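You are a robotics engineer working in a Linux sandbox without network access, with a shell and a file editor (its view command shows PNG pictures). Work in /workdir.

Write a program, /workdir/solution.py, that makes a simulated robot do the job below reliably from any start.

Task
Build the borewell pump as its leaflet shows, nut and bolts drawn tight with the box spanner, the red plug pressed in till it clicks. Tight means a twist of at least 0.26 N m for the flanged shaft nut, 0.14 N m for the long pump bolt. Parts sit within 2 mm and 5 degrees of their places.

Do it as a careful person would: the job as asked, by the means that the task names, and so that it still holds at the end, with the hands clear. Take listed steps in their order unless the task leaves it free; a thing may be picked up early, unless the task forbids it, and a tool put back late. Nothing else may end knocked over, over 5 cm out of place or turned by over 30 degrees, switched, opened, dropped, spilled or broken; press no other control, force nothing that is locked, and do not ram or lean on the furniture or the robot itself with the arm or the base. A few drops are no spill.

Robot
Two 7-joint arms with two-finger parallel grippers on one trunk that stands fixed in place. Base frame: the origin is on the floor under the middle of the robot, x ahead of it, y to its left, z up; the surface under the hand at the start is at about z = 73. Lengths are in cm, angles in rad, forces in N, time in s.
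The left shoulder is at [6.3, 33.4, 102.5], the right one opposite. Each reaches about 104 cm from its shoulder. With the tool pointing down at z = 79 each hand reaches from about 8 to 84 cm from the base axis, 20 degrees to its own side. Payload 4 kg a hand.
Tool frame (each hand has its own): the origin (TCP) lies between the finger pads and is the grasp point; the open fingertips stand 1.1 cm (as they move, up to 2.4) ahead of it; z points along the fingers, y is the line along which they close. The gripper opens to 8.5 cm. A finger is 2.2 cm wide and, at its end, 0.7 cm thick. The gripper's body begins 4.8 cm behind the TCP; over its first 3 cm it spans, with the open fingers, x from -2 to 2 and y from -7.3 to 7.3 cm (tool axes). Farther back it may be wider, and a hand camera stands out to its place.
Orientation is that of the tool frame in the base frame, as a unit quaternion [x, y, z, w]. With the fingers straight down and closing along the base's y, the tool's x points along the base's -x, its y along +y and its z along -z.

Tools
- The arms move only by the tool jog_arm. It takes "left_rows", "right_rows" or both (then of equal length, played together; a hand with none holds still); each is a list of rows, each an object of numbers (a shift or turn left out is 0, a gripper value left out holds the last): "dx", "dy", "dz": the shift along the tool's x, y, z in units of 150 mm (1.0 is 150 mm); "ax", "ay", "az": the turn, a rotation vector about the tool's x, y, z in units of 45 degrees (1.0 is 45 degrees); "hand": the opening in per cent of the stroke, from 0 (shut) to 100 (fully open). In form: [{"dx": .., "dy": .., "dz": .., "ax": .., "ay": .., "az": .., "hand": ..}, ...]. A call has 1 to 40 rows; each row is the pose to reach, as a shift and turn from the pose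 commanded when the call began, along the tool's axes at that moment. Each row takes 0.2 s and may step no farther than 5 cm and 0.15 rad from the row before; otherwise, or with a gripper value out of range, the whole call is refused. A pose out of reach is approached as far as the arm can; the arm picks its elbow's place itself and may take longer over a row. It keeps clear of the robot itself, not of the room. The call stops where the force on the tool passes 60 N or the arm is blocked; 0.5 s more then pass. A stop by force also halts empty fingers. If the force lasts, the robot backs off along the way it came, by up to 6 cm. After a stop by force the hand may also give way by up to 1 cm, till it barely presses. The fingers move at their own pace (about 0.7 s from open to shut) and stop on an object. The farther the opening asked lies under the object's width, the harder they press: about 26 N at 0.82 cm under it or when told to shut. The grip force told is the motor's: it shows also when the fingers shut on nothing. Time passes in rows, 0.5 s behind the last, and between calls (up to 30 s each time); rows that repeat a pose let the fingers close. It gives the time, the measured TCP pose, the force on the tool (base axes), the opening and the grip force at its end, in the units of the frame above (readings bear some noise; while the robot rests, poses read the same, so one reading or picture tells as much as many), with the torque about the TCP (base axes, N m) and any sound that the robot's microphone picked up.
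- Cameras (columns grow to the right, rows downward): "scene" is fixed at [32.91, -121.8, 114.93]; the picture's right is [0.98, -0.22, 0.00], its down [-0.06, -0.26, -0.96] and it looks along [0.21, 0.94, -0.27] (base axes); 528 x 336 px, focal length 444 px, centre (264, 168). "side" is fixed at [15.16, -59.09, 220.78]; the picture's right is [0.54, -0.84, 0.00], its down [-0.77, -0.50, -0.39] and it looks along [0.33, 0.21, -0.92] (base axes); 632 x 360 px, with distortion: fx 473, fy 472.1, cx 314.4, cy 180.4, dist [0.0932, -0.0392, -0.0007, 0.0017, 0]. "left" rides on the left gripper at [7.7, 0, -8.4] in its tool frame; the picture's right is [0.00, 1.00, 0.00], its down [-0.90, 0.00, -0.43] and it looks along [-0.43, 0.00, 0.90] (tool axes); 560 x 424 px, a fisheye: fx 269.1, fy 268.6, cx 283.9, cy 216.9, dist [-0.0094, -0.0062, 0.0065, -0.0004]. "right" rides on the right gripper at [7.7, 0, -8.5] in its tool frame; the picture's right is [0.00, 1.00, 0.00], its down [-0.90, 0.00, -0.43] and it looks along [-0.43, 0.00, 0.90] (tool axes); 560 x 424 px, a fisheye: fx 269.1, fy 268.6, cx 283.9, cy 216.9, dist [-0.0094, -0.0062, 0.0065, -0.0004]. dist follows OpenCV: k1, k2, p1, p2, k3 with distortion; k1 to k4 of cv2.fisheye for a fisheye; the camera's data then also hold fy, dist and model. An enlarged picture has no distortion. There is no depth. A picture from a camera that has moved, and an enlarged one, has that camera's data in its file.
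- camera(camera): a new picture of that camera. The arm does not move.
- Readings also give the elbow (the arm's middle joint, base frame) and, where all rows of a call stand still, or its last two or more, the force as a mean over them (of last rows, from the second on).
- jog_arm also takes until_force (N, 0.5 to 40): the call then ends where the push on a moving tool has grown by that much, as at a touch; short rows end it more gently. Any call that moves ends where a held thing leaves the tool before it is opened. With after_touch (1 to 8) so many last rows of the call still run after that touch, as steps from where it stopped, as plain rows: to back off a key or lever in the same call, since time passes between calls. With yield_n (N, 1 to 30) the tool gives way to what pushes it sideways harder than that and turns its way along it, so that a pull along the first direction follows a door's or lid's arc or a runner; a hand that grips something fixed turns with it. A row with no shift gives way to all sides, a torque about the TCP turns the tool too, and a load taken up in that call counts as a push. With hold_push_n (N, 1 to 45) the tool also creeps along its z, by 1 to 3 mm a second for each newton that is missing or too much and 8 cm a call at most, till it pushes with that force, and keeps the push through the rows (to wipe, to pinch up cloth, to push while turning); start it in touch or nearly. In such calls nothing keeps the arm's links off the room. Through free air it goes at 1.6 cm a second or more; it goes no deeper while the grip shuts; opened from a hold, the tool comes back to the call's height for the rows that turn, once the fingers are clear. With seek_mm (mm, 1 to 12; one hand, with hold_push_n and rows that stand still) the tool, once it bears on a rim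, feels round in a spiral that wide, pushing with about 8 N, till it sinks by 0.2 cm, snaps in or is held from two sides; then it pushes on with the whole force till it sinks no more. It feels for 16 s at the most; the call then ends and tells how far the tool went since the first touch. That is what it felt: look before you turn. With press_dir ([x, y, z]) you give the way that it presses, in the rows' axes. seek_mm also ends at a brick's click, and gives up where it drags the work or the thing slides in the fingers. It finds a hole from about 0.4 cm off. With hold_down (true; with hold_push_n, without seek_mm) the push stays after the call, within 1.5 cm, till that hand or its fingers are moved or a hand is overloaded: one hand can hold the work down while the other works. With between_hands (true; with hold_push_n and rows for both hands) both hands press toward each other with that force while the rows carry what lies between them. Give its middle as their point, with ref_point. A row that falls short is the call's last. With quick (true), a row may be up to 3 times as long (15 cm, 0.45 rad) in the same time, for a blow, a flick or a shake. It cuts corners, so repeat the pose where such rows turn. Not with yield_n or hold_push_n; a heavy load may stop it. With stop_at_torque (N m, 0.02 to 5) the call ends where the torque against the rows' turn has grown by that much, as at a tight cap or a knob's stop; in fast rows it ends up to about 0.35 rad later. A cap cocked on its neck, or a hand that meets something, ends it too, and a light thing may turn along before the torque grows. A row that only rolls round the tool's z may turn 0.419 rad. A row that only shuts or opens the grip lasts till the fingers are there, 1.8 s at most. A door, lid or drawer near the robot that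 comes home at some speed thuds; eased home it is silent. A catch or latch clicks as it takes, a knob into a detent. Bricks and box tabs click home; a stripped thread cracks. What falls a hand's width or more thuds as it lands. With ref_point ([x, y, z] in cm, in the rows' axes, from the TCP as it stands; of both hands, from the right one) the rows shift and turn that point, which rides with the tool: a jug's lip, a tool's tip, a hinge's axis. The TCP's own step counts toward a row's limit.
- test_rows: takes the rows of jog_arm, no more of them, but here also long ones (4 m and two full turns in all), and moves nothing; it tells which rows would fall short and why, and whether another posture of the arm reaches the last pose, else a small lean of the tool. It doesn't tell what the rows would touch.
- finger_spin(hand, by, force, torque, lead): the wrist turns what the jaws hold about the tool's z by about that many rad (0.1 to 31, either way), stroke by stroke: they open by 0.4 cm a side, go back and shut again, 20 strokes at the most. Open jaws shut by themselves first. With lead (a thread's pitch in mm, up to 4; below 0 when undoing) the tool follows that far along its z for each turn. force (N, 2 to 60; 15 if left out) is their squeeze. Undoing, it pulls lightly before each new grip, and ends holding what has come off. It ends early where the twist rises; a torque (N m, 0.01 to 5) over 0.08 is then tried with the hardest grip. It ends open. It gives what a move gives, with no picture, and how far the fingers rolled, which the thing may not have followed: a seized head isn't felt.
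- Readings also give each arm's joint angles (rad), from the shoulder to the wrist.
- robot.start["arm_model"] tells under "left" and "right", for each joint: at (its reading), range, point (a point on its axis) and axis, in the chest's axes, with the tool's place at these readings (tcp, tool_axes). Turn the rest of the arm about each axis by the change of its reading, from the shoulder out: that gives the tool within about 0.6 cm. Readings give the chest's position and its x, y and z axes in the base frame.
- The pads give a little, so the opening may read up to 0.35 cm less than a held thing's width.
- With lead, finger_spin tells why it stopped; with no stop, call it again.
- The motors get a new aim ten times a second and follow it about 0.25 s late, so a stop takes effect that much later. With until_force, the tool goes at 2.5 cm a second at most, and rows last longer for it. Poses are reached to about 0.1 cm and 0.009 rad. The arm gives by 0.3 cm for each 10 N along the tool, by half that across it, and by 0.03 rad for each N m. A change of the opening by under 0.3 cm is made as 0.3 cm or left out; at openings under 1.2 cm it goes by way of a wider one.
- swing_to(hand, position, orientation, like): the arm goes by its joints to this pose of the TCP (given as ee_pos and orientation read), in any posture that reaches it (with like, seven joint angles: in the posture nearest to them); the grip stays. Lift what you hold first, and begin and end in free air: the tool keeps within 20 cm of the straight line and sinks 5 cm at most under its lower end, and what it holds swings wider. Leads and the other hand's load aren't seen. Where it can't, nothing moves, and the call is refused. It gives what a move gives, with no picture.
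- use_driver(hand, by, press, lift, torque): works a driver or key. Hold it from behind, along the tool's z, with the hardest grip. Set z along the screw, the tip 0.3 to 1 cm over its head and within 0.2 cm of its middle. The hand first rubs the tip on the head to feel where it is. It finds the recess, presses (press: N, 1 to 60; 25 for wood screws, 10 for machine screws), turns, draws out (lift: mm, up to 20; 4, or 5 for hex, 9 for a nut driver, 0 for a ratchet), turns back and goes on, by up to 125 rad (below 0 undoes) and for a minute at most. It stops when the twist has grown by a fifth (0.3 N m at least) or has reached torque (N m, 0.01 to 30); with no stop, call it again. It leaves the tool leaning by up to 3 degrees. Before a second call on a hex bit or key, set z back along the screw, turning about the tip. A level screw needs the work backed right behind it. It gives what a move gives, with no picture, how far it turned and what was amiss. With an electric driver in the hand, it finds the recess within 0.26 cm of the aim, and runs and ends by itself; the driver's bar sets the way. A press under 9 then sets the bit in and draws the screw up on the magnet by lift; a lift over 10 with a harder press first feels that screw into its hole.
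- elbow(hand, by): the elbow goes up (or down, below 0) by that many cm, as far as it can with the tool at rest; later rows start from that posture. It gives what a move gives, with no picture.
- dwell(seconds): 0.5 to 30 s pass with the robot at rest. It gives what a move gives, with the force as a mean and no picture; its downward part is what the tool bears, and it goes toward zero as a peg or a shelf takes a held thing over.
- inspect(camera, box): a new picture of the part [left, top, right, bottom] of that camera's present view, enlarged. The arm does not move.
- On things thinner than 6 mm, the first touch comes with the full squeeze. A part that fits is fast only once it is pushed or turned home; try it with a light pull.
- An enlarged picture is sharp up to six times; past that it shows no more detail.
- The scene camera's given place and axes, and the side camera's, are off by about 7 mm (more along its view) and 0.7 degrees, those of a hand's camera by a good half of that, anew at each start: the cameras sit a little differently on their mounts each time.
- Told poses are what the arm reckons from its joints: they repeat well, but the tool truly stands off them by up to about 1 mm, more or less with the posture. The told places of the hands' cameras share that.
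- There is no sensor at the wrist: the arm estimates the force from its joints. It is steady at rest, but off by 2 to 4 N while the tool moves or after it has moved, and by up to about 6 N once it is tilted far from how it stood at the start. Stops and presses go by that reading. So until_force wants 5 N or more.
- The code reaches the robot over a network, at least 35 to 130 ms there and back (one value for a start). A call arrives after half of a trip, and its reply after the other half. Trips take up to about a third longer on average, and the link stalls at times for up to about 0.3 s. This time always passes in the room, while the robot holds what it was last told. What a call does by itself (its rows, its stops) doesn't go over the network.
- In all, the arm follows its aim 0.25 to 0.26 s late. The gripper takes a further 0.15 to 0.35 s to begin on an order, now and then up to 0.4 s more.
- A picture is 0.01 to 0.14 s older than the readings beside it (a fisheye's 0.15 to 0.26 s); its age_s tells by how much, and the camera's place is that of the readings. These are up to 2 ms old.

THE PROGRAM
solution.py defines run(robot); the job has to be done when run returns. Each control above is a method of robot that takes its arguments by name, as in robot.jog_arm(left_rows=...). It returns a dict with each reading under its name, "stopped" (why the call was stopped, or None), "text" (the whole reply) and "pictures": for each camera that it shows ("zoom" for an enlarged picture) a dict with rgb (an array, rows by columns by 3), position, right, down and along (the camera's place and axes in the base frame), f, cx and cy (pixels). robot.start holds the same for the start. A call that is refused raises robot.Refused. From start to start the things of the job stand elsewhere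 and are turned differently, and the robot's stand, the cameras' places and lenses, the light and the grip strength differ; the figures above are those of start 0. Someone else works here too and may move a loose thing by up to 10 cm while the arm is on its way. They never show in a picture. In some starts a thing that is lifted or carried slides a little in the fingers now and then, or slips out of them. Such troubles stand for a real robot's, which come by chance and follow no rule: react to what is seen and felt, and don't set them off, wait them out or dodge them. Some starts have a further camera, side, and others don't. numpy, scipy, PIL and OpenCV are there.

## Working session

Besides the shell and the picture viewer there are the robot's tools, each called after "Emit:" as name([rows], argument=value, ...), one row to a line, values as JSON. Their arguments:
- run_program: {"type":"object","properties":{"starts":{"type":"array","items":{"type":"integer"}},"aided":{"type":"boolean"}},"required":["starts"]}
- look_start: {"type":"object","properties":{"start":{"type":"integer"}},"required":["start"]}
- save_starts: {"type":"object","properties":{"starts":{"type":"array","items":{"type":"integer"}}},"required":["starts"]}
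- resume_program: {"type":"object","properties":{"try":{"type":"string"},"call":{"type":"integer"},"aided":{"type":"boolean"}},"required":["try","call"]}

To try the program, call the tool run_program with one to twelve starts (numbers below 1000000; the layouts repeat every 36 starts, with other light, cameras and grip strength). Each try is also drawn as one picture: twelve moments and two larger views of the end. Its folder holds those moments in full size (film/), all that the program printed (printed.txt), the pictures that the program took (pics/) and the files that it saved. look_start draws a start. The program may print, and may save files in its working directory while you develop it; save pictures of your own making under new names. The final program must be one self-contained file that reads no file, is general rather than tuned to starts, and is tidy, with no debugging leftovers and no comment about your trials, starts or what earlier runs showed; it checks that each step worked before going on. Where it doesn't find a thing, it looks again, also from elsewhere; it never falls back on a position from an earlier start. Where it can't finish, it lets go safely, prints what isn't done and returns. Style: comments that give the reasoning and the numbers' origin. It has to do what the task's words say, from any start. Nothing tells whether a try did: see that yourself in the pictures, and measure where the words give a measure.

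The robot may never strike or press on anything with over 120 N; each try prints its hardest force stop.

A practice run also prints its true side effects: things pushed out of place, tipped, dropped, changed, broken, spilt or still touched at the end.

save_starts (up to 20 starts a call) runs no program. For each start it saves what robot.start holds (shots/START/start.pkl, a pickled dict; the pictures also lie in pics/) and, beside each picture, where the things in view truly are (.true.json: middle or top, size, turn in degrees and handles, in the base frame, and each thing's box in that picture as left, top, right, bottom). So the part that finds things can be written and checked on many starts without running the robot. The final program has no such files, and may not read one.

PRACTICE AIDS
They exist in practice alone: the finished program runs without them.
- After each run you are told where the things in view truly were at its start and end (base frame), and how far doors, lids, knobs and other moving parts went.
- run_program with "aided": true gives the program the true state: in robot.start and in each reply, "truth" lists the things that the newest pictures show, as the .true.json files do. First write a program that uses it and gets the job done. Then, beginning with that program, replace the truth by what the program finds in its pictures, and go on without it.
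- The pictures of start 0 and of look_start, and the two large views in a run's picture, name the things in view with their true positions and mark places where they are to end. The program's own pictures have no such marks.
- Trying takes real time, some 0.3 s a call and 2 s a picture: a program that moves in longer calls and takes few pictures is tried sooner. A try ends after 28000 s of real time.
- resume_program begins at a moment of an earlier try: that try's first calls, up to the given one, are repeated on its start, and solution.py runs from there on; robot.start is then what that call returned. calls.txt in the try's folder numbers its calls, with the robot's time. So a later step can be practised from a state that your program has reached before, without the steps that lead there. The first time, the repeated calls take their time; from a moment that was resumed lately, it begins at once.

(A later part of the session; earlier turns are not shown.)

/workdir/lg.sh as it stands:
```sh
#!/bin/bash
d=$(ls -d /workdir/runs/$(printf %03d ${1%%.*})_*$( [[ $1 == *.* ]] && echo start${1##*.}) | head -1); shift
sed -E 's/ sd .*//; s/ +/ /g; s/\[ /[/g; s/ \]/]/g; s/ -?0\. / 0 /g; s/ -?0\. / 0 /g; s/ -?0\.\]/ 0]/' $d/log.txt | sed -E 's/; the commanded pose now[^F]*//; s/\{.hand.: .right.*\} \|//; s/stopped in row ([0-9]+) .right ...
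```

Emit:
run_program(starts=[0,1,2,3,5,10])

```text
start 0: the program ran to its end; ended at 1841 s after 687 calls; force stops 0; side effects: bw spanner is still touched; picture: runs/054_start0/film.png
truly, at the start (base frame, cm): fibre thrust washer middle [63.7, -3.8, 74.7], turned -90.0 degrees; black stage impeller middle [40.2, -0.5, 74.0], turned -94.0 degrees; cream diffuser bowl middle [57.6, -49.4, 74.2], turned 7.0 degrees; black stage impeller middle [38.3, -24.7, 74.0], turned 118.0 degrees; cream diffuser bowl middle [39.7, -43.2, 74.2], turned 95.0 degrees; black stage impeller middle [42.0, -15.7, 74.0], turned 62.0 degrees; cream diffuser bowl middle [49.1, -42.6, 74.2], turned 105.0 degrees; black stage impeller middle [47.3, -4.3, 74.0], turned -80.0 degrees; cream diffuser bowl middle [74.3, -61.6, 74.2], turned 61.0 degrees; bronze shaft sleeve middle [79.2, 6.7, 73.6], turned 149.0 degrees; grey valve body middle [70.8, -27.1, 74.9], turned 45.0 degrees; blue valve poppet middle [53.1, 9.6, 74.3], turned 50.0 degrees; brass discharge head middle [67.9, -44.1, 75.1], turned 58.0 degrees; flanged shaft nut middle [63.7, -8.5, 74.7], turned -90.0 degrees; long pump bolt middle [71.8, 4.5, 81.7], turned -90.0 degrees; long pump bolt middle [72.2, 0.4, 81.7], turned -90.0 degrees
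truly, at the end (base frame, cm): fibre thrust washer middle [57.5, -24.9, 77.4], turned 29.0 degrees; black stage impeller middle [57.5, -25.0, 82.6], turned -149.0 degrees; cream diffuser bowl middle [57.5, -25.0, 82.8], turned 31.0 degrees; black stage impeller middle [57.5, -25.0, 78.6], turned 91.0 degrees; cream diffuser bowl middle [57.5, -25.0, 78.8], turned 122.0 degrees; black stage impeller middle [57.5, -25.0, 80.6], turned 29.0 degrees; cream diffuser bowl middle [57.5, -25.0, 80.8], turned 135.0 degrees; black stage impeller middle [57.5, -25.0, 84.6], turned -93.0 degrees; cream diffuser bowl middle [57.5, -25.0, 84.8], turned 90.0 degrees; bronze shaft sleeve middle [57.5, -25.0, 86.2], turned -162.0 degrees; grey valve body middle [57.5, -25.0, 87.5], turned 51.0 degrees; blue valve poppet middle [57.4, -25.0, 89.6], turned 16.0 degrees; brass discharge head middle [57.5, -25.0, 91.1], turned 90.0 degrees; flanged shaft nut middle [57.5, -25.0, 87.3], turned -55.0 degrees; long pump bolt middle [57.5, -29.0, 84.2], turned -91.0 degrees; long pump bolt middle [57.5, -21.0, 84.2], turned 100.0 degrees
The hand could not be taken clear: there is no clear way for the arm.

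start 1: the program ran to its end; ended at 1658 s after 683 calls; force stops 0; side effects: none; picture: runs/054_start1/film.png
truly, at the start (base frame, cm): fibre thrust washer middle [63.7, -3.8, 74.7], turned -90.0 degrees; black stage impeller middle [62.4, 17.0, 74.0], turned -159.0 degrees; cream diffuser bowl middle [27.4, -40.9, 74.2], turned 4.0 degrees; black stage impeller middle [43.0, -9.8, 74.0], turned -70.0 degrees; cream diffuser bowl middle [48.9, -43.2, 74.2], turned 106.0 degrees; black stage impeller middle [76.7, 13.9, 74.0], turned 173.0 degrees; cream diffuser bowl middle [49.9, -59.3, 74.2], turned 94.0 degrees; black stage impeller middle [71.7, -16.7, 74.0], turned -166.0 degrees; cream diffuser bowl middle [36.2, -22.0, 74.2], turned 8.0 degrees; bronze shaft sleeve middle [51.9, -6.9, 73.6], turned 97.0 degrees; grey valve body middle [64.0, -52.4, 74.9], turned 87.0 degrees; blue valve poppet middle [64.4, 7.4, 74.3], turned -5.0 degrees; brass discharge head middle [80.3, -55.9, 75.1], turned -167.0 degrees; flanged shaft nut middle [63.7, -8.5, 74.7], turned -90.0 degrees; long pump bolt middle [71.8, 4.5, 81.7], turned -90.0 degrees; long pump bolt middle [72.2, 0.4, 81.7], turned -90.0 degrees
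truly, at the end (base frame, cm): fibre thrust washer middle [57.5, -25.0, 77.4], turned 18.0 degrees; black stage impeller middle [57.5, -25.0, 82.6], turned 147.0 degrees; cream diffuser bowl middle [57.5, -25.0, 78.8], turned 4.0 degrees; black stage impeller middle [57.5, -25.0, 78.6], turned -92.0 degrees; cream diffuser bowl middle [57.6, -25.0, 82.8], turned 127.0 degrees; black stage impeller middle [57.5, -25.0, 84.6], turned -154.0 degrees; cream diffuser bowl middle [57.6, -25.0, 84.8], turned 136.0 degrees; black stage impeller middle [57.5, -25.0, 80.6], turned -150.0 degrees; cream diffuser bowl middle [57.6, -25.0, 80.8], turned -2.0 degrees; bronze shaft sleeve middle [57.5, -25.0, 86.2], turned 75.0 degrees; grey valve body middle [57.6, -25.0, 87.5], turned 113.0 degrees; blue valve poppet middle [57.6, -25.0, 89.6], turned -9.0 degrees; brass discharge head middle [57.7, -25.0, 91.2], turned -87.0 degrees; flanged shaft nut middle [57.5, -25.0, 87.3], turned -68.0 degrees; long pump bolt middle [57.5, -21.0, 84.2], turned -31.0 degrees; long pump bolt middle [51.4, -57.0, 73.5], turned -21.0 degrees
Stopped: the bolt does not show in the fingers. Not done: second bolt, tighten the first bolt, tighten the second bolt, spanner back after the bolts,

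start 2: the program ran to its end; ended at 625 s after 306 calls; force stops 0; side effects: none; picture: runs/054_start2/film.png
truly, at the start (base frame, cm): fibre thrust washer middle [63.7, -3.8, 74.7], turned -90.0 degrees; black stage impeller middle [57.6, 9.5, 74.0], turned 60.0 degrees; cream diffuser bowl middle [42.5, -41.7, 74.2], turned 17.0 degrees; black stage impeller middle [40.9, -12.5, 74.0], turned -172.0 degrees; cream diffuser bowl middle [39.6, -59.2, 74.2], turned 112.0 degrees; black stage impeller middle [71.8, -21.4, 74.0], turned 130.0 degrees; cream diffuser bowl middle [47.4, -22.6, 74.2], turned -100.0 degrees; black stage impeller middle [49.6, -9.5, 74.0], turned -99.0 degrees; cream diffuser bowl middle [64.0, -37.4, 74.2], turned 87.0 degrees; bronze shaft sleeve middle [89.0, 3.1, 73.6], turned 133.0 degrees; grey valve body middle [53.6, -39.9, 74.9], turned 72.0 degrees; blue valve poppet middle [47.0, 13.7, 74.3], turned 34.0 degrees; brass discharge head middle [47.9, -70.6, 75.1], turned -33.0 degrees; flanged shaft nut middle [63.7, -8.5, 74.7], turned -90.0 degrees; long pump bolt middle [71.8, 4.5, 81.7], turned -90.0 degrees; long pump bolt middle [72.2, 0.4, 81.7], turned -90.0 degrees
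truly, at the end (base frame, cm): fibre thrust washer middle [57.5, -25.0, 77.4], turned 0.0 degrees; black stage impeller middle [57.5, -25.0, 84.6], turned 30.0 degrees; cream diffuser bowl middle [57.5, -25.0, 78.8], turned 37.0 degrees; black stage impeller middle [57.5, -25.0, 78.6], turned 153.0 degrees; cream diffuser bowl middle [57.5, -25.0, 80.8], turned 157.0 degrees; black stage impeller middle [57.5, -25.0, 82.6], turned 150.0 degrees; cream diffuser bowl middle [57.6, -25.0, 82.8], turned -95.0 degrees; black stage impeller middle [57.5, -25.0, 80.6], turned -90.0 degrees; cream diffuser bowl middle [57.6, -25.0, 84.8], turned 102.0 degrees; bronze shaft sleeve middle [81.1, 14.6, 73.6], turned 120.0 degrees; grey valve body middle [53.6, -39.9, 74.9], turned 72.0 degrees; blue valve poppet middle [47.0, 13.7, 74.3], turned 34.0 degrees; brass discharge head middle [47.9, -70.6, 75.1], turned -33.0 degrees; flanged shaft nut middle [63.7, -8.5, 74.7], turned -90.0 degrees; long pump bolt middle [71.8, 4.5, 81.7], turned -90.0 degrees; long pump bolt middle [72.2, 0.4, 81.7], turned -90.0 degrees
   swung [-0.56  0.47 -0.04  1.3  -0.41  1.2   1.24] off 0.02

start 3: the program ran to its end; ended at 1535 s after 586 calls; force stops 0; side effects: bw spanner is still touched; picture: runs/054_start3/film.png
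truly, at the start (base frame, cm): fibre thrust washer middle [63.7, -8.8, 74.7], turned -90.0 degrees; black stage impeller middle [39.5, -33.9, 74.0], turned -161.0 degrees; cream diffuser bowl middle [33.8, -52.5, 74.2], turned 55.0 degrees; black stage impeller middle [45.3, 8.7, 74.0], turned -5.0 degrees; cream diffuser bowl middle [62.9, -46.7, 74.2], turned -102.0 degrees; black stage impeller middle [48.0, -25.2, 74.0], turned -23.0 degrees; cream diffuser bowl middle [42.9, -42.7, 74.2], turned -33.0 degrees; black stage impeller middle [53.3, -5.1, 74.0], turned 174.0 degrees; cream diffuser bowl middle [47.1, -65.3, 74.2], turned -49.0 degrees; bronze shaft sleeve middle [52.2, -15.2, 73.6], turned -99.0 degrees; grey valve body middle [70.0, -35.0, 74.9], turned -175.0 degrees; blue valve poppet middle [70.8, -24.1, 74.3], turned -152.0 degrees; brass discharge head middle [62.3, -72.6, 75.1], turned -27.0 degrees; flanged shaft nut middle [63.7, -13.5, 74.7], turned -90.0 degrees; long pump bolt middle [71.8, -0.5, 81.7], turned -90.0 degrees; long pump bolt middle [72.2, -4.6, 81.7], turned -90.0 degrees
truly, at the end (base frame, cm): fibre thrust washer middle [57.5, -30.0, 77.4], turned 22.0 degrees; black stage impeller middle [57.5, -30.0, 78.6], turned 149.0 degrees; cream diffuser bowl middle [57.5, -30.0, 78.8], turned 95.0 degrees; black stage impeller middle [57.5, -30.0, 84.6], turned -33.0 degrees; cream diffuser bowl middle [57.5, -30.0, 84.8], turned -67.0 degrees; black stage impeller middle [57.5, -30.0, 80.6], turned -32.0 degrees; cream diffuser bowl middle [57.5, -30.0, 80.8], turned -13.0 degrees; black stage impeller middle [57.5, -30.0, 82.6], turned 148.0 degrees; cream diffuser bowl middle [57.5, -30.0, 82.8], turned -10.0 degrees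; bronze shaft sleeve middle [57.5, -30.0, 86.2], turned -112.0 degrees; grey valve body middle [57.5, -30.0, 87.5], turned -170.0 degrees; blue valve poppet middle [57.5, -30.0, 89.6], turned -155.0 degrees; brass discharge head middle [57.5, -30.0, 91.1], turned 90.0 degrees; flanged shaft nut middle [57.5, -30.0, 87.3], turned -127.0 degrees; long pump bolt middle [57.5, -34.0, 84.2], turned -158.0 degrees; long pump bolt middle [57.5, -26.0, 84.2], turned 122.0 degrees
The hand could not be taken clear: there is no clear way for the arm.

start 5: the program ran to its end; ended at 1687 s after 645 calls; force stops 0; side effects: none; picture: runs/054_start5/film.png
truly, at the start (base frame, cm): fibre thrust washer middle [63.7, -3.8, 74.7], turned -90.0 degrees; black stage impeller middle [50.6, -35.6, 74.0], turned 2.0 degrees; cream diffuser bowl middle [52.7, -6.8, 74.2], turned -50.0 degrees; black stage impeller middle [37.9, -24.9, 74.0], turned -93.0 degrees; cream diffuser bowl middle [32.4, -52.3, 74.2], turned -169.0 degrees; black stage impeller middle [73.4, -27.2, 74.0], turned 81.0 degrees; cream diffuser bowl middle [69.0, -15.8, 74.2], turned -98.0 degrees; black stage impeller middle [68.7, 14.0, 74.0], turned -31.0 degrees; cream diffuser bowl middle [52.5, -42.8, 74.2], turned 4.0 degrees; bronze shaft sleeve middle [56.9, 7.9, 73.6], turned 0.0 degrees; grey valve body middle [65.7, -33.3, 74.9], turned -176.0 degrees; blue valve poppet middle [54.5, 18.4, 74.3], turned -108.0 degrees; brass discharge head middle [77.0, -55.0, 75.1], turned 7.0 degrees; flanged shaft nut middle [63.9, -9.8, 74.4], turned -86.0 degrees; long pump bolt middle [71.8, 4.5, 81.7], turned -90.0 degrees; long pump bolt middle [72.2, 0.4, 81.7], turned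 -90.0 degrees
truly, at the end (base frame, cm): fibre thrust washer middle [57.5, -25.0, 77.4], turned -90.0 degrees; black stage impeller middle [57.5, -25.0, 80.6], turned -32.0 degrees; cream diffuser bowl middle [57.5, -25.0, 82.8], turned -70.0 degrees; black stage impeller middle [57.5, -25.0, 78.6], turned -91.0 degrees; cream diffuser bowl middle [57.5, -25.0, 78.8], turned -124.0 degrees; black stage impeller middle [57.5, -25.0, 82.6], turned 87.0 degrees; cream diffuser bowl middle [57.4, -25.0, 84.8], turned -103.0 degrees; black stage impeller middle [57.5, -25.0, 84.6], turned 26.0 degrees; cream diffuser bowl middle [57.5, -25.0, 80.8], turned 25.0 degrees; bronze shaft sleeve middle [57.5, -25.0, 86.2], turned -39.0 degrees; grey valve body middle [57.5, -24.9, 87.5], turned 165.0 degrees; blue valve poppet middle [57.4, -24.9, 89.6], turned -147.0 degrees; brass discharge head middle [57.5, -25.0, 91.1], turned 90.0 degrees; flanged shaft nut middle [57.5, -25.0, 87.3], turned -60.0 degrees; long pump bolt middle [57.5, -29.0, 84.2], turned 154.0 degrees; long pump bolt middle [57.5, -21.0, 84.2], turned 114.0 degrees
The pump is built.

start 10: the program ran to its end; ended at 1586 s after 598 calls; force stops 0; side effects: bw spanner is still touched; picture: runs/054_start10/film.png
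truly, at the start (base frame, cm): fibre thrust washer middle [63.7, -3.8, 74.7], turned -95.0 degrees; black stage impeller middle [43.8, -7.7, 74.0], turned -24.0 degrees; cream diffuser bowl middle [51.5, -37.3, 74.2], turned -25.0 degrees; black stage impeller middle [50.3, -15.8, 74.0], turned -147.0 degrees; cream diffuser bowl middle [54.0, -53.3, 74.2], turned -98.0 degrees; black stage impeller middle [69.9, -17.3, 74.0], turned 77.0 degrees; cream diffuser bowl middle [61.1, -42.0, 74.2], turned -164.0 degrees; black stage impeller middle [69.1, -28.7, 74.0], turned 4.0 degrees; cream diffuser bowl middle [38.3, -37.8, 74.2], turned -158.0 degrees; bronze shaft sleeve middle [53.6, -9.4, 73.6], turned -41.0 degrees; grey valve body middle [36.1, -23.7, 74.9], turned -64.0 degrees; blue valve poppet middle [63.3, 9.1, 74.3], turned -106.0 degrees; brass discharge head middle [44.4, -65.6, 75.1], turned 72.0 degrees; flanged shaft nut middle [63.7, -8.5, 74.7], turned -90.0 degrees; long pump bolt middle [71.8, 4.5, 81.7], turned -90.0 degrees; long pump bolt middle [72.2, 0.4, 81.7], turned -90.0 degrees
truly, at the end (base frame, cm): fibre thrust washer middle [57.5, -25.0, 77.4], turned 11.0 degrees; black stage impeller middle [57.5, -25.0, 78.6], turned -32.0 degrees; cream diffuser bowl middle [57.5, -25.0, 80.8], turned 0.0 degrees; black stage impeller middle [57.5, -25.0, 80.6], turned -153.0 degrees; cream diffuser bowl middle [57.4, -25.0, 82.8], turned -67.0 degrees; black stage impeller middle [57.5, -25.0, 84.6], turned 88.0 degrees; cream diffuser bowl middle [57.4, -25.0, 84.8], turned -144.0 degrees; black stage impeller middle [57.5, -25.0, 82.6], turned 29.0 degrees; cream diffuser bowl middle [57.5, -25.0, 78.8], turned -143.0 degrees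; bronze shaft sleeve middle [57.5, -25.0, 86.2], turned -45.0 degrees; grey valve body middle [57.4, -25.0, 87.5], turned -84.0 degrees; blue valve poppet middle [57.4, -25.0, 89.6], turned -104.0 degrees; brass discharge head middle [57.5, -25.0, 91.1], turned 90.0 degrees; flanged shaft nut middle [57.5, -25.0, 87.3], turned -61.0 degrees; long pump bolt middle [57.5, -29.0, 84.2], turned -99.0 degrees; long pump bolt middle [57.5, -21.0, 84.2], turned 110.0 degrees
The hand could not be taken clear: there is no clear way for the arm.
```

```bash
cd /workdir; for s in 0 3 10; do echo "--- $s"; ./lg.sh 54.$s 'TEST|swung|wound|refused|Stopped|built|SLIP|missed|OFF|clear|push ' 14; done; echo; W=260 ./lg.sh 54.3 . 32
```

```text
--- 0
 swung [-0.59 0.48 -0.1 1.32 -0.48 1.21 1.4] off 0.02
SLIP bowl [1.228 1.152 7.937]
 missed 3.57 [0. 0 0]
 push left sleeve [79.369 6.601 73.016] 90 9 [0.174 -0.633 -0.754] [0.985 0.112 0.133] True 5
 swung [-0.77 0.26 -0.05 1.68 -0.47 1.17 1.6] off 0.01
 wound [-1.59 0.55 -1.32 1.68 0.16 1.08 1.01]
 swung [-0.5 0.48 0.06 1.35 0.25 0.75 -0.46] off 0.01
 TEST [0.25 0.61 0.18 1.51 -0.15 1. -0.75] right hand would fall short: row 30, 31, 32, 33, 34 (row 30: joint 7 at its end (1 is at the shoulder); short by 0.1 cm and 0.524 rad; another posture of the arm reaches the last pose)
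 swung [-0.84 0.52 -0.52 1.31 0.61 0.95 2.39] off 0.04
 TEST [0.24 0.6 0.03 1.36 -0.03 1.18 -0.43] right hand would fall short: row 33, 35, 36, 37, 38, 39, 40 (row 33: joint 4 at its end (1 is at the shoulder); short by 0.9 cm and 4.311 rad; another posture of the arm reaches the last pose)
 swung [-0.76 0.5 -0.38 1.32 0.58 0.96 2.31] off 0.03
 OFF [-0.109 0.003 -0.6 -0.003 0.007 -0.005] [0.185 0.712 -0.082 0.962 0.284 1.721 0.726] ['time_s: 1803.8', 'left_ee_pos: [46.09, 50.99, 104.07]'] ['chest position: [0.0, 0.01, 102.47]', 'chest axes: [[1.0, 0.0, 0.0], [0.0, 1.0, 0.0], [0.0, 0.0, 1.0]]']
Stopped: there is no clear way for the arm. Not done: tighten the second bolt, spanner back after the bolts, plug, press the plug.
The hand could not be taken clear: there is no clear way for the arm.
--- 3
 wound [-0.94 1.26 -1.31 1.78 1.03 0.78 0.48]
 swung [-0.58 0.5 -0.1 1.29 -0.48 1.22 1.39] off 0.02
 TEST [0.15 0.6 0.18 1.53 -0.16 0.99 -0.71] right hand would fall short: row 30, 31, 32, 33 (row 30: joint 7 at its end (1 is at the shoulder); short by 0.2 cm and 0.454 rad; another posture of the arm reaches the last pose)
 swung [-0.9 0.58 -0.67 1.29 0.68 0.96 2.46] off 0.03
 OFF [-0.03 -0.007 -0.62 0 0.009 -0.003] [0.178 0.885 -0.18 0.857 0.429 1.838 0.62] ['time_s: 804.2', 'left_ee_pos: [42.4, 42.4, 112.51]'] ['chest position: [0.01, 0.01, 102.48]', 'chest axes: [[1.0, 0.0, 0.0], [0.0, 1.0, 0.0], [0.0, 0.0, 1.0]]']
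 TEST [0.39 0.6 0.44 1.4 -0.27 1.19 -1.78] d fall short: row 25, 26, 27, 28, 29, 30, 31, 32, 33, 34, 35, 36, 37 (row 25: joint 7 at its end (1 is at the shoulder); short by 0.2 cm and 1.78 rad; another posture of the arm reaches the last pose)
 swung [-0.89 0.56 -0.67 1.23 0.56 1.18 2.47] off 0.04
 TEST [0.36 0.62 0.65 1.44 -0.38 1.21 -1.94] l short: row 24, 25, 26, 27, 28, 29, 30, 31, 32, 33, 34, 35, 36, 37 (row 24: joint 7 at its end (1 is at the shoulder); short by 0.4 cm and 1.815 rad; another posture of the arm reaches the last pose)
 swung [-0.92 0.57 -0.72 1.23 0.58 1.18 2.48] off 0.02
 OFF [-0.036 0.012 -0.63 0.001 0.004 0.001] [0.145 0.75 -0.314 0.922 0.417 1.772 0.663] ['time_s: 1468.6', 'left_ee_pos: [42.4, 42.41, 112.51]'] ['chest position: [0.01, 0.01, 102.48]', 'chest axes: [[1.0, 0.0, 0.0], [0.0, 1.0, 0.0], [0.0, 0.0, 1.0]]']
 OFF [-0.089 0.078 -0.71 0.002 0.005 -0.006] [0.026 0.747 -0.225 0.918 0.36 1.775 0.658] ['time_s: 1501.3', 'left_ee_pos: [42.4, 42.4, 112.51]'] ['chest position: [0.01, 0.01, 102.48]', 'chest axes: [[1.0, 0.0, 0.0], [0.0, 1.0, 0.0], [0.0, 0.0, 1.0]]']
 OFF [0.07 -0.019 -0.67 0.003 0.009 0.001] [0.007 0.833 -0.115 0.744 0.185 1.918 0.279] ['time_s: 1534.7', 'left_ee_pos: [42.4, 42.4, 112.51]'] ['chest position: [0.01, 0.01, 102.48]', 'chest axes: [[1.0, 0.0, 0.0], [0.0, 1.0, 0.0], [0.0, 0.0, 1.0]]']
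Stopped: there is no clear way for the arm. Not done: tighten the second bolt, spanner back after the bolts, plug, press the plug.
The hand could not be taken clear: there is no clear way for the arm.
--- 10
 swung [-0.38 0.36 -0.07 1.52 -0.44 1.2 1.52] off 0.01
 TEST [0.7 0.94 0.31 1.14 -0.12 1. 2.1] right hand would fall short: row 36, 37, 38, 39, 40 (row 36: joint 7 at its end (1 is at the shoulder); short by 0.0 cm and 1.396 rad; another posture of the arm reaches the last pose)
 swung [-0.45 0.48 0.12 1.29 0.42 1.21 -1.33] off 0.04
 wound [-1.11 1.22 -1.38 1.8 0.9 0.9 0.76]
 swung [-0.57 0.49 -0.09 1.3 -0.46 1.11 1.2] off 0.01
 wound [-1.13 0.97 -1.39 1.69 0.55 1. 0.94]
 swung [-0.55 0.49 -0.06 1.3 -0.28 0.91 0.64] off 0.01
 TEST [0.56 0.63 0.56 1.39 -0.32 1.21 -2.05] d fall short: row 24, 25, 26, 27, 28, 29, 30, 31, 32, 33, 34, 35 (row 24: joint 6, 7 at its end (1 is at the shoulder); short by 0.4 cm and 1.745 rad; another posture of the arm reaches the last pose)
 swung [-0.87 0.56 -0.64 1.25 0.6 1.08 2.44] off 0.03
Stopped: there is no clear way for the arm. Not done: tighten the second bolt, spanner back after the bolts, plug, press the plug.
The hand could not be taken clear: there is no clear way for the arm.

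 turn 49 twist 0.05 (0.14) spread 0.00
 turn 56 twist 0.09 (0.18) spread 0.00
 turn 63 twist 0.10 (0.19) spread 0.00
 turn 70 twist 0.15 (0.24) spread 0.00
 turn 77 twist 0.14 (0.23) spread 0.00
 turn 84 twist 0.10 (0.19) spread 0.00
 turn 91 twist 0.09 (0.18) spread 0.00
 turn 98 twist 0.15 (0.24) spread 0.00
 OFF [-0.089 0.078 -0.71 0.002 0.005 -0.006] [0.026 0.747 -0.225 0.918 0.36 1.775 0.658] ['time_s: 1501.3', 'left_ee_pos: [42.4, 42.4, 112.51]'] ['chest position: [0.01, 0.01, 102.48]', 'chest axes: [[1.0, 0.0, 0.0], [0.0, 1.0, 0.0], [0.0, 0.0, 1.0]]']
 #558 held SPANNER 0.73 d [-0.06 0.06 0.04 0.41 0.4 -0.59]
 #560 sight BOLT 0.56 d [0. -0.05 0.02 0 0 30.43]
 #564 held SPANNER 0.74 d [0. 0.01 0.01 0 0.02 0.2]
 #566 sight BOLT 0.46 d [0. -0.04 0.03 0 0 0.1]
 short 0.00 [-1. 0.4 -3.9]
 sunk 0.65
 turn 7 twist 0.02 (0.10) spread 0.00
 turn 14 twist 0.21 (0.29) spread 0.00
 turn 21 twist 0.14 (0.22) spread 0.00
 turn 28 twist 0.19 (0.27) spread 0.00
 turn 35 twist 0.03 (0.11) spread 0.00
 turn 42 twist 0.17 (0.25) spread 0.00
 turn 49 twist 0.27 (0.35) spread 0.00
 turn 56 twist 0.36 (0.44) spread 0.00
 turn 63 twist 0.22 (0.30) spread 0.00
 turn 70 twist 0.25 (0.33) spread 0.00
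 turn 77 twist 0.20 (0.28) spread 0.00
 turn 84 twist 0.38 (0.46) spread 0.00
 turn 91 twist 0.43 (0.51) spread 0.00
 turn 98 twist 0.41 (0.49) spread 0.00
 OFF [0.07 -0.019 -0.67 0.003 0.009 0.001] [0.007 0.833 -0.115 0.744 0.185 1.918 0.279] ['time_s: 1534.7', 'left_ee_pos: [42.4, 42.4, 112.51]'] ['chest position: [0.01, 0.01, 102.48]', 'chest axes: [[1.0, 0.0, 0.0], [0.0, 1.0, 0.0], [0.0, 0.0, 1.0]]']
Stopped: there is no clear way for the arm. Not done: tighten the second bolt, spanner back after the bolts, plug, press the plug.
The hand could not be taken clear: there is no clear way for the arm.
```

```bash
cd /workdir && W=230 ./lg.sh 54.1 . 400 | sed -n '/== discharge head/,$p' | cut -c1-230 | head -80; echo ----; W=250 ./lg.sh 54.2 . 400 | sed -n '/== bowl 4/,$p'
```

```text
== discharge head at call 463 t 1024
 plan bolt cost 2.5 lean -25 turn 150
 #467 examine BOLT 0.65 d [-0.14 0.05 -0.03 -1.36 1.51 -0.13]
 turn bolt tilt 2 -> 2 lean 28 -> 28 turn 90 at [52.153 -57.893] drop 0.0
 #476 t1094 jog_arm {} | heard: thud F [-1.0, -0.1, 1.4] T [-0.03, -0.19, 0.14] w 1.87
 plan bolt cost 0.1 lean -22 turn 129
 #481 examine BOLT 0.10 d [0.05 0.05 0.07 4.77 -0.81 -28.14]
 plan bolt cost 0.1 lean -22 turn 129
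 missed 0.31 [0. 0 0]
 plan bolt cost 0.5 lean -22 turn 99
 #491 examine BOLT 0.07 d [-0.01 -0.02 -0.03 -3.07 -0.64 -20.12]
 stock [('plug', 70.6, -34.6), ('bolt~', 56.2, -48.6)]
 plan bolt cost 1.1 lean -25 turn 160
 #523 examine BOLT 0.66 d [-0.09 0.01 -0.07 1.21 -1.16 0]
 plan bolt cost 0.9 lean -26 turn 150
 #531 held BOLT 0.53 d [0.11 -0.07 0.05 -0.57 -0.84 5.4]
 #533 sight EYE 0.68 d [0.07 0.09 0 0 0 0]
 short -0.02 [0.9 0.4 -0.4]
 #541 examine BOLT 0.55 d [0.01 -0.03 0.06 0.16 0.77 -3.45]
 #544 examine BOLT 0.54 d [-0. -0.01 0.08 -0.27 0.01 0.43]
 #546 t1272 finger_spin  fingers rolled: 17.104 strokes: 6 F [0.1, 0.3, 1.1] T [0.07, 0.15, 0.23] w 1.61
 z [57.47 -21.02 94.55]
 #547 t1343 finger_spin  fingers rolled: 15.708 strokes: 6 F [0.7, 0.1, 0.1] T [0.1, 0.01, 0.25] w 1.61
 z [57.42 -21. 94.33]
 #548 t1394 finger_spin  fingers rolled: 8.779 strokes: 5 stopped: the twist at the wrist rose to the torque asked for F [-0.6, -0.2, 0.2] T [0.12, -0.18, 0.09] w 1.61
 z [57.48 -20.96 94.13]
== first bolt at call 548 t 1394
 study bolt 94:0.36:50 93:0.36:46
 #552,556 study bolt 0.36 tilt 94 mid [56.69 -47.78 73.59] low -0.58
 missed 0.57 [0. 0 0]
 study bolt 91:0.39:68 96:0.32:15
 #566,570 study bolt 0.39 tilt 91 mid [56.65 -47.91 73.47] low -0.31
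 missed 0.57 [0. 0 0]
 study bolt 91:0.41:87 94:0.35:40
 #580,584 study bolt 0.41 tilt 91 mid [56.55 -47.87 73.92] low 0.21
 missed 0.0 [0. 0 0]
 study bolt 90:0.39:67 94:0.29:-11
 #594,598 study bolt 0.39 tilt 90 mid [55.69 -47.53 72.92] low -0.73
 missed 0.57 [0. 0 0]
 study bolt 93:0.37:57 90:0.33:23
 #608,612 study bolt 0.37 tilt 93 mid [55.02 -48.34 73.66] low -0.31
 turn bolt tilt 93 -> 93 lean 10 -> 10 turn -90 at [52.153 -57.893] drop 0.1
 TEST [-0.48 0.89 -0.36 1.6 0.16 0.69 1.4] right hand would fall short: row 29, 30, 31, 32, 33, 34 (row 29: joint 7 at its end (1 is at the shoulder); short by 0.2 cm and 1.012 rad; another posture of the arm reaches the last pose
 swung [-0.48 0.47 0.1 1.21 0.13 1.43 -1.4] off 0.06
 study bolt 92:0.42:92 94:0.34:31
 #631,635 study bolt 0.42 tilt 92 mid [52.29 -57.93 73.97] low 0.11
 #643 held BOLT 0.53 d [1.59 -1.66 0.2 -5.92 -5.22 3.54]
 #645 sight EYE 0.54 d [0.18 0.07 0.05 0 0 0]
 #648 t1598 jog_arm {'until_force': 8} | STOP r19 force F [0.6, -1.7, -1.1] T [0.04, 0.02, 0.31] w 1.27
 short 0.55 [0.6 -1.7 -1.1]
 pull True [0.2 -0.9 -1.2] 0.5300000000000011
 #653 held BOLT 0.45 d [1.1 -2.47 -0.28 -8.55 -3.97 -1.7]
 #655 sight EYE 0.60 d [0.46 0.05 0.06 0 0 0]
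 #658 t1620 jog_arm {'until_force': 8} | STOP r17 force F [-2.3, -1.3, 0.7] T [-0.02, -0.11, 0.24] w 1.27
 short 0.63 [-2.3 -1.3 0.7]
 pull True [-0.1 0.6 -1.3] 0.45000000000000284
 #663 held BOLT 0.34 d [-1.23 -0.76 -0.34 -2.26 4.75 -1.75]
 #669 held BOLT 0.36 d [-1.97 -0.04 -0.1 0.36 7.29 2.2]
 #675 held BOLT 0.33 d [-0.74 -1.13 0 -3.83 2.8 0.97]
Stopped: the bolt does not show in the fingers. Not done: second bolt, tighten the first bolt, tighten the second bolt, spanner back after the bolts, plug, press the plug.
----
== bowl 4 at call 251 t 464
 study sleeve 1:0.56:95 16:0.57:88 18:0.45:53 17:0.44:51 15:0.40:35
 #255,259 study sleeve 0.56 tilt 1 mid [89.02 3.03 73.32] low -0.33
 push left sleeve [89.015 3.034 73.049] 130 15 [0.478 -0.569 -0.669] [0.43 -0.513 0.743] True 11
 swung [-0.74 0.26 -0.01 1.68 -0.48 1.18 1.6] off 0.04
 plan sleeve cost 2.3 lean 34 turn -20
 #277 examine SLEEVE 0.21 d [1.44 0.04 0 0 0 0]
 study sleeve 1:0.58:99 11:0.39:34 18:0.35:16 15:0.30:-2 17:0.29:-2
 #281,285 study sleeve 0.58 tilt 1 mid [81.1 14.65 73.57] low -0.07
 plan sleeve cost 2.8 lean 39 turn -20
 TEST [0.52 1.41 -0.62 0.6 -1.88 -0.77 2.14] right hand would fall short: row 31, 32, 33, 34, 35, 36, 37, 38 (row 31: joint 7 at its end (1 is at the shoulder); short by 0.9 cm and 0.017 rad; another posture of the arm reaches the last pose)
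 swing refused it found no way there; nothing moved
Stopped: the arm cannot unwind. Not done: sleeve, shaft nut, tighten the nut, spanner back after the nut, valve body, poppet, discharge head, first bolt, second bolt, tighten the first bolt, tighten the second bolt, spanner back after the bolts, plug
 TEST [0.52 1.41 -0.64 0.61 -1.86 -0.77 2.13] right hand would fall short: row 38, 39, 40 (row 38: joint 6, 7 at its end (1 is at the shoulder); short by 1.1 cm and 0.017 rad; another posture of the arm reaches the last pose)
 swung [-0.56 0.47 -0.04 1.3 -0.41 1.2 1.24] off 0.02
```

```bash
cd /workdir && tail -32 runs/054_start2/joints.txt | awk '{print $1,$2,$3,$4,"p",$5,$6,$7,"q",$12,$13,$14,$15,$16,$17,$18}'; grep -n -i 'swing\|refus' runs/054_start2/calls.txt | tail -8 | cut -c1-330; cat dev.py
```

```text
249 right jog_arm 12 p 53.120 -36.580 90.950 q -0.634 0.571 -0.326 1.744 -0.457 0.897 1.855
253 right jog_arm 28 p 81.880 -0.020 90.250 q 0.560 0.962 0.351 1.056 -0.557 0.496 0.363
257 right jog_arm 5 p 81.920 -0.060 90.250 q 0.557 0.960 0.349 1.059 -0.560 0.490 0.356
261 right jog_arm 37 p 45.230 -50.770 104.330 q -0.606 0.232 0.168 1.703 -0.517 1.208 1.653
262 left swing_to 0 p 43.710 44.960 108.550 q 0.461 0.340 1.176 1.513 -0.379 1.545 -1.648
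263 left swing_to 0 p 44.380 47.080 105.620 q 0.169 0.323 0.894 1.560 -0.405 1.452 -0.833
264 left swing_to 0 p 45.090 48.600 103.940 q -0.140 0.304 0.583 1.595 -0.426 1.363 -0.023
265 left swing_to 0 p 45.580 49.850 103.380 q -0.436 0.278 0.290 1.642 -0.454 1.269 0.796
266 left swing_to 0 p 46.180 50.950 104.150 q -0.738 0.255 -0.012 1.679 -0.476 1.182 1.600
268 left jog_arm 40 p 90.170 1.680 78.030 q 0.152 1.396 -0.180 0.555 -0.637 0.628 1.168
269 left jog_arm 1 p 89.990 1.660 75.620 q 0.150 1.435 -0.190 0.543 -0.639 0.614 1.189
270 left jog_arm 32 p 80.020 13.630 75.750 q -0.232 1.227 -0.539 1.257 -0.721 0.291 1.691
272 left jog_arm 35 p 46.120 50.810 104.080 q -0.860 0.262 -0.173 1.676 -0.431 1.162 1.562
274 right jog_arm 40 p 77.710 12.680 88.710 q 0.789 1.152 0.543 0.641 -0.330 0.860 -0.305
275 right jog_arm 5 p 78.510 14.390 81.830 q 0.791 1.279 0.546 0.578 -0.326 0.794 -0.374
279 right jog_arm 14 p 75.870 7.720 90.350 q 0.298 1.016 -0.168 0.913 -0.464 0.740 1.016
283 right jog_arm 21 p 69.260 14.090 79.250 q 0.902 1.239 -0.038 1.328 -1.126 -0.929 0.569
287 right jog_arm 17 p 80.070 14.390 81.790 q 0.517 1.330 -0.654 0.600 -1.932 -0.846 2.210
288 right jog_arm 12 p 80.100 14.400 75.850 q 0.522 1.410 -0.625 0.600 -1.885 -0.773 2.143
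289 right jog_arm 1 p 80.090 14.400 75.800 q 0.522 1.412 -0.625 0.600 -1.885 -0.773 2.145
291 right jog_arm 40 p 66.470 -47.830 91.380 q -0.339 0.595 -0.351 1.808 -1.765 -0.487 1.504
292 right jog_arm 21 p 60.900 -73.450 106.010 q -0.888 0.553 -0.588 1.389 -2.295 -0.773 2.264
295 right jog_arm 40 p 74.390 -11.760 91.430 q 0.161 0.819 -0.529 1.417 -1.873 -0.747 1.700
296 right jog_arm 18 p 80.170 14.360 81.790 q 0.513 1.333 -0.668 0.602 -1.911 -0.848 2.197
297 right jog_arm 20 p 80.140 14.380 75.970 q 0.518 1.410 -0.637 0.607 -1.864 -0.775 2.129
298 right jog_arm 1 p 80.090 14.370 75.710 q 0.518 1.412 -0.635 0.609 -1.862 -0.771 2.126
300 right jog_arm 40 p 66.450 -47.860 97.820 q -0.431 0.515 -0.489 1.719 -2.023 -0.607 1.801
301 right jog_arm 16 p 60.900 -73.470 105.990 q -0.871 0.550 -0.559 1.382 -2.327 -0.771 2.283
302 right swing_to 0 p 75.100 -72.280 121.730 q -0.768 0.522 -0.389 1.356 -1.658 -0.119 1.901
303 right swing_to 0 p 77.200 -55.670 119.600 q -0.675 0.492 -0.236 1.337 -1.054 0.525 1.592
304 right swing_to 0 p 59.900 -50.840 105.980 q -0.559 0.466 -0.037 1.304 -0.412 1.197 1.236
306 right jog_arm 12 p 45.310 -50.820 104.230 q -0.775 0.237 -0.044 1.700 -0.471 1.176 1.606
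262:262 492.3 s swing_to
263:263 495.4 s swing_to
264:264 498.5 s swing_to
265:265 501.7 s swing_to
266:266 504.8 s swing_to
301:301 616.3 s swing_to
302:302 619.0 s swing_to
303:303 621.7 s swing_to
import pickle, glob, json, sys, os, time
import numpy as np, cv2
np.set_printoptions(precision=3,suppress=True,linewidth=160)
for f in sorted(glob.glob('/workdir/src/*.py')): exec(compile(open(f).read(),f,'exec'))
def L(f): return pickle.load(open(f+'.pkl','rb'))
def overlay(view,shape,pose,gain=1.0,up=1,col=(0,255,0),im=None):
    if im is None:
        im=(255*(view.rgb/255.)**(1/gain)).astype(np.uint8)
        im=cv2.resize(im,None,fx=up,fy=up,interpolation=cv2.INTER_CUBIC)
    pts,_=view.edge_points(shape,pose)
    for u,v in (view.project(pose(pts))+0.5)*up-0.5:
        cv2.circle(im,(int(round(u*8)),int(round(v*8))),7,col,-1,cv2.LINE_AA,3)
    return im
def tile(ims,cols,out):
    h=max(i.shape[0] for i in ims); w=max(i.shape[1] for i in ims); R=(len(ims)+cols-1)//cols
    S=np.zeros((h*R,w*cols,3),np.uint8)
    for k,i in enumerate(ims): S[(k//cols)*h:(k//cols)*h+i.shape[0],(k%cols)*w:(k%cols)*w+i.shape[1]]=i
    cv2.imwrite(out,S[...,::-1])
def label(im,t): cv2.putText(im,t,(4,14),0,0.5,(255,255,0),1,cv2.LINE_AA); return im
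def P6(x): return Pose(x[:3],spin(x[3:]))
def bundle(pics,build,D,poses,pose_of,pose_sig,fix0=None,fix_sig=(.4,.4,.4,.007,.007,.007),dsig=0.15,fixed=(),tool_sig=(.03,.0005),reach=(0.12,0.08,0.05,0.03,0.02,0.02),tools=None,verbose=True):
    "dims D (dict), object poses (list), pose_of[view]; returns D,poses,fix,views"
    keys=[k for k in D if k not in fixed]; D=dict(D); D0=dict(D); fix=fix0 or Pose([0,0,0])
    nv=len(pics); err=[Pose([0,0,0]) for _ in pics]
    sig=np.r_[fix_sig,np.tile(pose_sig,len(poses)) if np.ndim(pose_sig)==1 else np.ravel(pose_sig),np.tile([tool_sig[0]]*3+[tool_sig[1]]*3,nv),[dsig]*len(keys)]
    tot=np.zeros(len(sig)); views=[View(p,None,*(tools[i] if tools else ())) for i,p in enumerate(pics)]
    def state(x):
        f=fix@P6(x[:6]); ps=[Pose(p.p+x[6+6*i:9+6*i],spin(x[9+6*i:12+6*i])@p.R) for i,p in enumerate(poses)]
        o=6+6*len(poses); es=[e@P6(x[o+6*i:o+6*i+6]) for i,e in enumerate(err)]
        d=dict(D); d.update({k:D[k]+x[o+6*nv+i] for i,k in enumerate(keys)})
        return f,ps,es,d
    for rc in reach:
        s=build(D); obs=[]
        for i,v in enumerate(views):
            v.cam=v.told@fix@err[i]; pose=poses[pose_of[i]]
            idx=np.nonzero(~s.hides(s.off,pose.inv()(v.cam.p))&v.shows(pose(s.pts)))[0]
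            R=max(1.6,rc*v.scale(pose(s.pts[idx].mean(0))))
            uv,n=v.normals(pose,s.pts[idx],s.tan[idx]); m,w=v.match(uv,n,R,max(1.0,round(R/2.5)/2))
            obs.append((idx,uv+n*m[:,None],n,w,R/2.5))
        def res(x,dims=False):
            f,ps,es,d=state(x); pts=build(d).pts if dims else s.pts
            if len(pts)!=len(s.pts): return None
            return np.concatenate([((v.project(ps[pose_of[i]](pts[o[0]]),v.told@f@es[i])-o[1])*o[2]).sum(1) for i,(v,o) in enumerate(zip(views,obs))])
        r0=res(tot*0); Jm=np.zeros((len(r0),len(sig)))
        for j in range(len(sig)):
            if sig[j]>0:
                for e in (1e-5,-1e-5):
                    x=np.zeros(len(sig)); x[j]=e; r=res(x,j>=len(sig)-len(keys))
                    if r is not None: Jm[:,j]=(r-r0)/e*sig[j]; break
        W=np.concatenate([o[3] for o in obs]); G=np.concatenate([np.full(len(o[3]),o[4]) for o in obs]); st=np.zeros(len(sig))
        for _ in range(5):
            w=W/(1+((r0+Jm@st)/G)**2)/G**2/10
            H=Jm.T@(Jm*w[:,None])+np.eye(len(sig))
            st=np.linalg.solve(H,-Jm.T@(w*r0)-tot)
        tot+=st; fix,poses,err,D=state(st*sig); left=r0+Jm@st
    sd=np.sqrt(np.diag(np.linalg.inv(H)))*sig
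    for i,v in enumerate(views): v.cam=v.told@fix@err[i]
    if verbose:
        print('score %.2f'%(W*np.exp(-(left/1.6/G)**2)).mean(),'fix',fix.p,Rotation.from_matrix(fix.R).as_rotvec()/DEG,'sd',sd[:3],sd[3:6]/DEG)
        print({k:round(D[k],3) for k in D}); print('  sd',{k:round(sd[len(sig)-len(keys)+i],3) for i,k in enumerate(keys) if sd[len(sig)-len(keys)+i]>0.015})
    return D,poses,fix,views,err
np.set_printoptions(legacy='1.25')
def rect(view,O,U,V,ur,vr,s=100,gain=1.0,step=0.5):
    u=np.arange(ur[0],ur[1],1/s); v=np.arange(vr[1],vr[0],-1/s)
    P=np.array(O,float)+u[None,:,None]*np.array(U,float)+v[:,None,None]*np.array(V,float)
    im=cv2.remap(view.rgb,view.project(P).astype(np.float32),None,cv2.INTER_CUBIC)
    if gain!=1: im=(255*(im/255.)**(1/gain)).astype(np.uint8)
    o=im.copy()
    for g in np.arange(np.ceil(ur[0]/step)*step,ur[1],step):
        x=int(round((g-ur[0])*s)); cv2.line(o,(x,0),(x,len(v)),(0,255,255),1)
    for g in np.arange(np.ceil(vr[0]/step)*step,vr[1],step):
        y=int(round((vr[1]-g)*s)); cv2.line(o,(0,y),(len(u),y),(0,255,255),1)
    im=cv2.addWeighted(im,0.75,o,0.25,0)
    for g in np.arange(np.ceil(ur[0]/step/2)*step*2,ur[1],step*2): cv2.putText(im,'%g'%g,(int((g-ur[0])*s)+2,10),0,0.35,(255,0,255),1)
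    for g in np.arange(np.ceil(vr[0]/step/2)*step*2,vr[1],step*2): cv2.putText(im,'%g'%g,(2,int((vr[1]-g)*s)-2),0,0.35,(255,0,255),1)
    return im
def ray(view,uv):
    x=(np.array(uv,float)-view.centre)/view.f
    return unit(view.cam.R@np.r_[x,1])
def tri(*obs):
    A=0;b=0
    for v,uv in obs:
        d=ray(v,uv); M=np.eye(3)-np.outer(d,d); A=A+M; b=b+M@v.cam.p
    return np.linalg.solve(A,b)
def onz(v,uv,z):
    d=ray(v,uv); return v.cam.p+d*(z-v.cam.p[2])/d[2]
def LV(f):
    d=pickle.load(open(f if f.endswith('.pkl') else f+'.pkl','rb')); v=View.__new__(View); v.screen=None; v.__dict__.update(d); v.soft={}; v.fields={}
    for k in ('told','cam','tool'):
        if d[k] is not None: setattr(v,k,Pose(*d[k]))
    return v
def truth(k):
    T={}
    for f in glob.glob('/workdir/shots/%d/pics/*.true.json'%k):
        for t in json.load(open(f))['things']: T[(t['name'],tuple(t['centre']))]=t
    return list(T.values())
def RD(r):
    r=str(r); return glob.glob('/workdir/runs/%03d_*%s'%(int(r.split('.')[0]),r.split('.')[1] if '.' in r else ''))[0]
def VW(r,n): return LV(RD(r)+'/v%04d'%n)
def FT(r,n,name):
    _,p,R,gp,gR=pickle.load(open(RD(r)+'/f%04d_%s.pkl'%(n,name),'rb')); return Pose(p,R),Pose(gp,gR)
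def dd(a,b): return (a.beyond(b)/np.repeat([1,DEG],3)).round(2)
def CK(r,n):
    import base64,zlib
    K={k:v for k,v in globals().items() if isinstance(v,Kind)}
    def dec(x):
        if isinstance(x,list): return [dec(v) for v in x]
        if x[0]=='K': return K[x[1]]
        if x[0]=='V': return x[1]
        if x[0]=='S': return {dec(v) for v in x[1]}
        if x[0]=='D': return {dec(k):dec(v) for k,v in x[1]}
        c=globals()['Builder' if x[1]=='Fitter' else x[1]]; o=c.__new__(c); o.__dict__.update({k:dec(v) for k,v in x[2].items()}); return o
    f=dec(pickle.loads(zlib.decompress(base64.b64decode(open(RD(r)+'/ck%d.txt'%n).read())))[1]); f.hand.room=f.room
    if hasattr(f,'left'): f.left.room=f.room
    return f
def plan_map(f,out='/workdir/v/a.png',margin=0.0,extra=()):
    t=f.room.heights(margin,0)-f.room.table; im=cv2.applyColorMap(np.uint8(np.clip(np.sqrt(t)*55,0,255)),cv2.COLORMAP_TURBO)
    px=lambda p:tuple(int(v) for v in np.rint((np.array(p[:2])-f.room.CORNER)/GRAIN))
    cv2.polylines(im,[np.int32((f.room.edge.reshape(-1,2)-f.room.CORNER)/GRAIN)],True,(255,255,255))
    for P in extra:
        for p in P: cv2.circle(im,px(p),0,(255,255,255))
    x0,y0=px((20,-90)); x1,y1=px((100,35)); cv2.imwrite(out,np.ascontiguousarray(im[y0:y1,x0:x1].transpose(1,0,2)[::-1,::-1]))
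```

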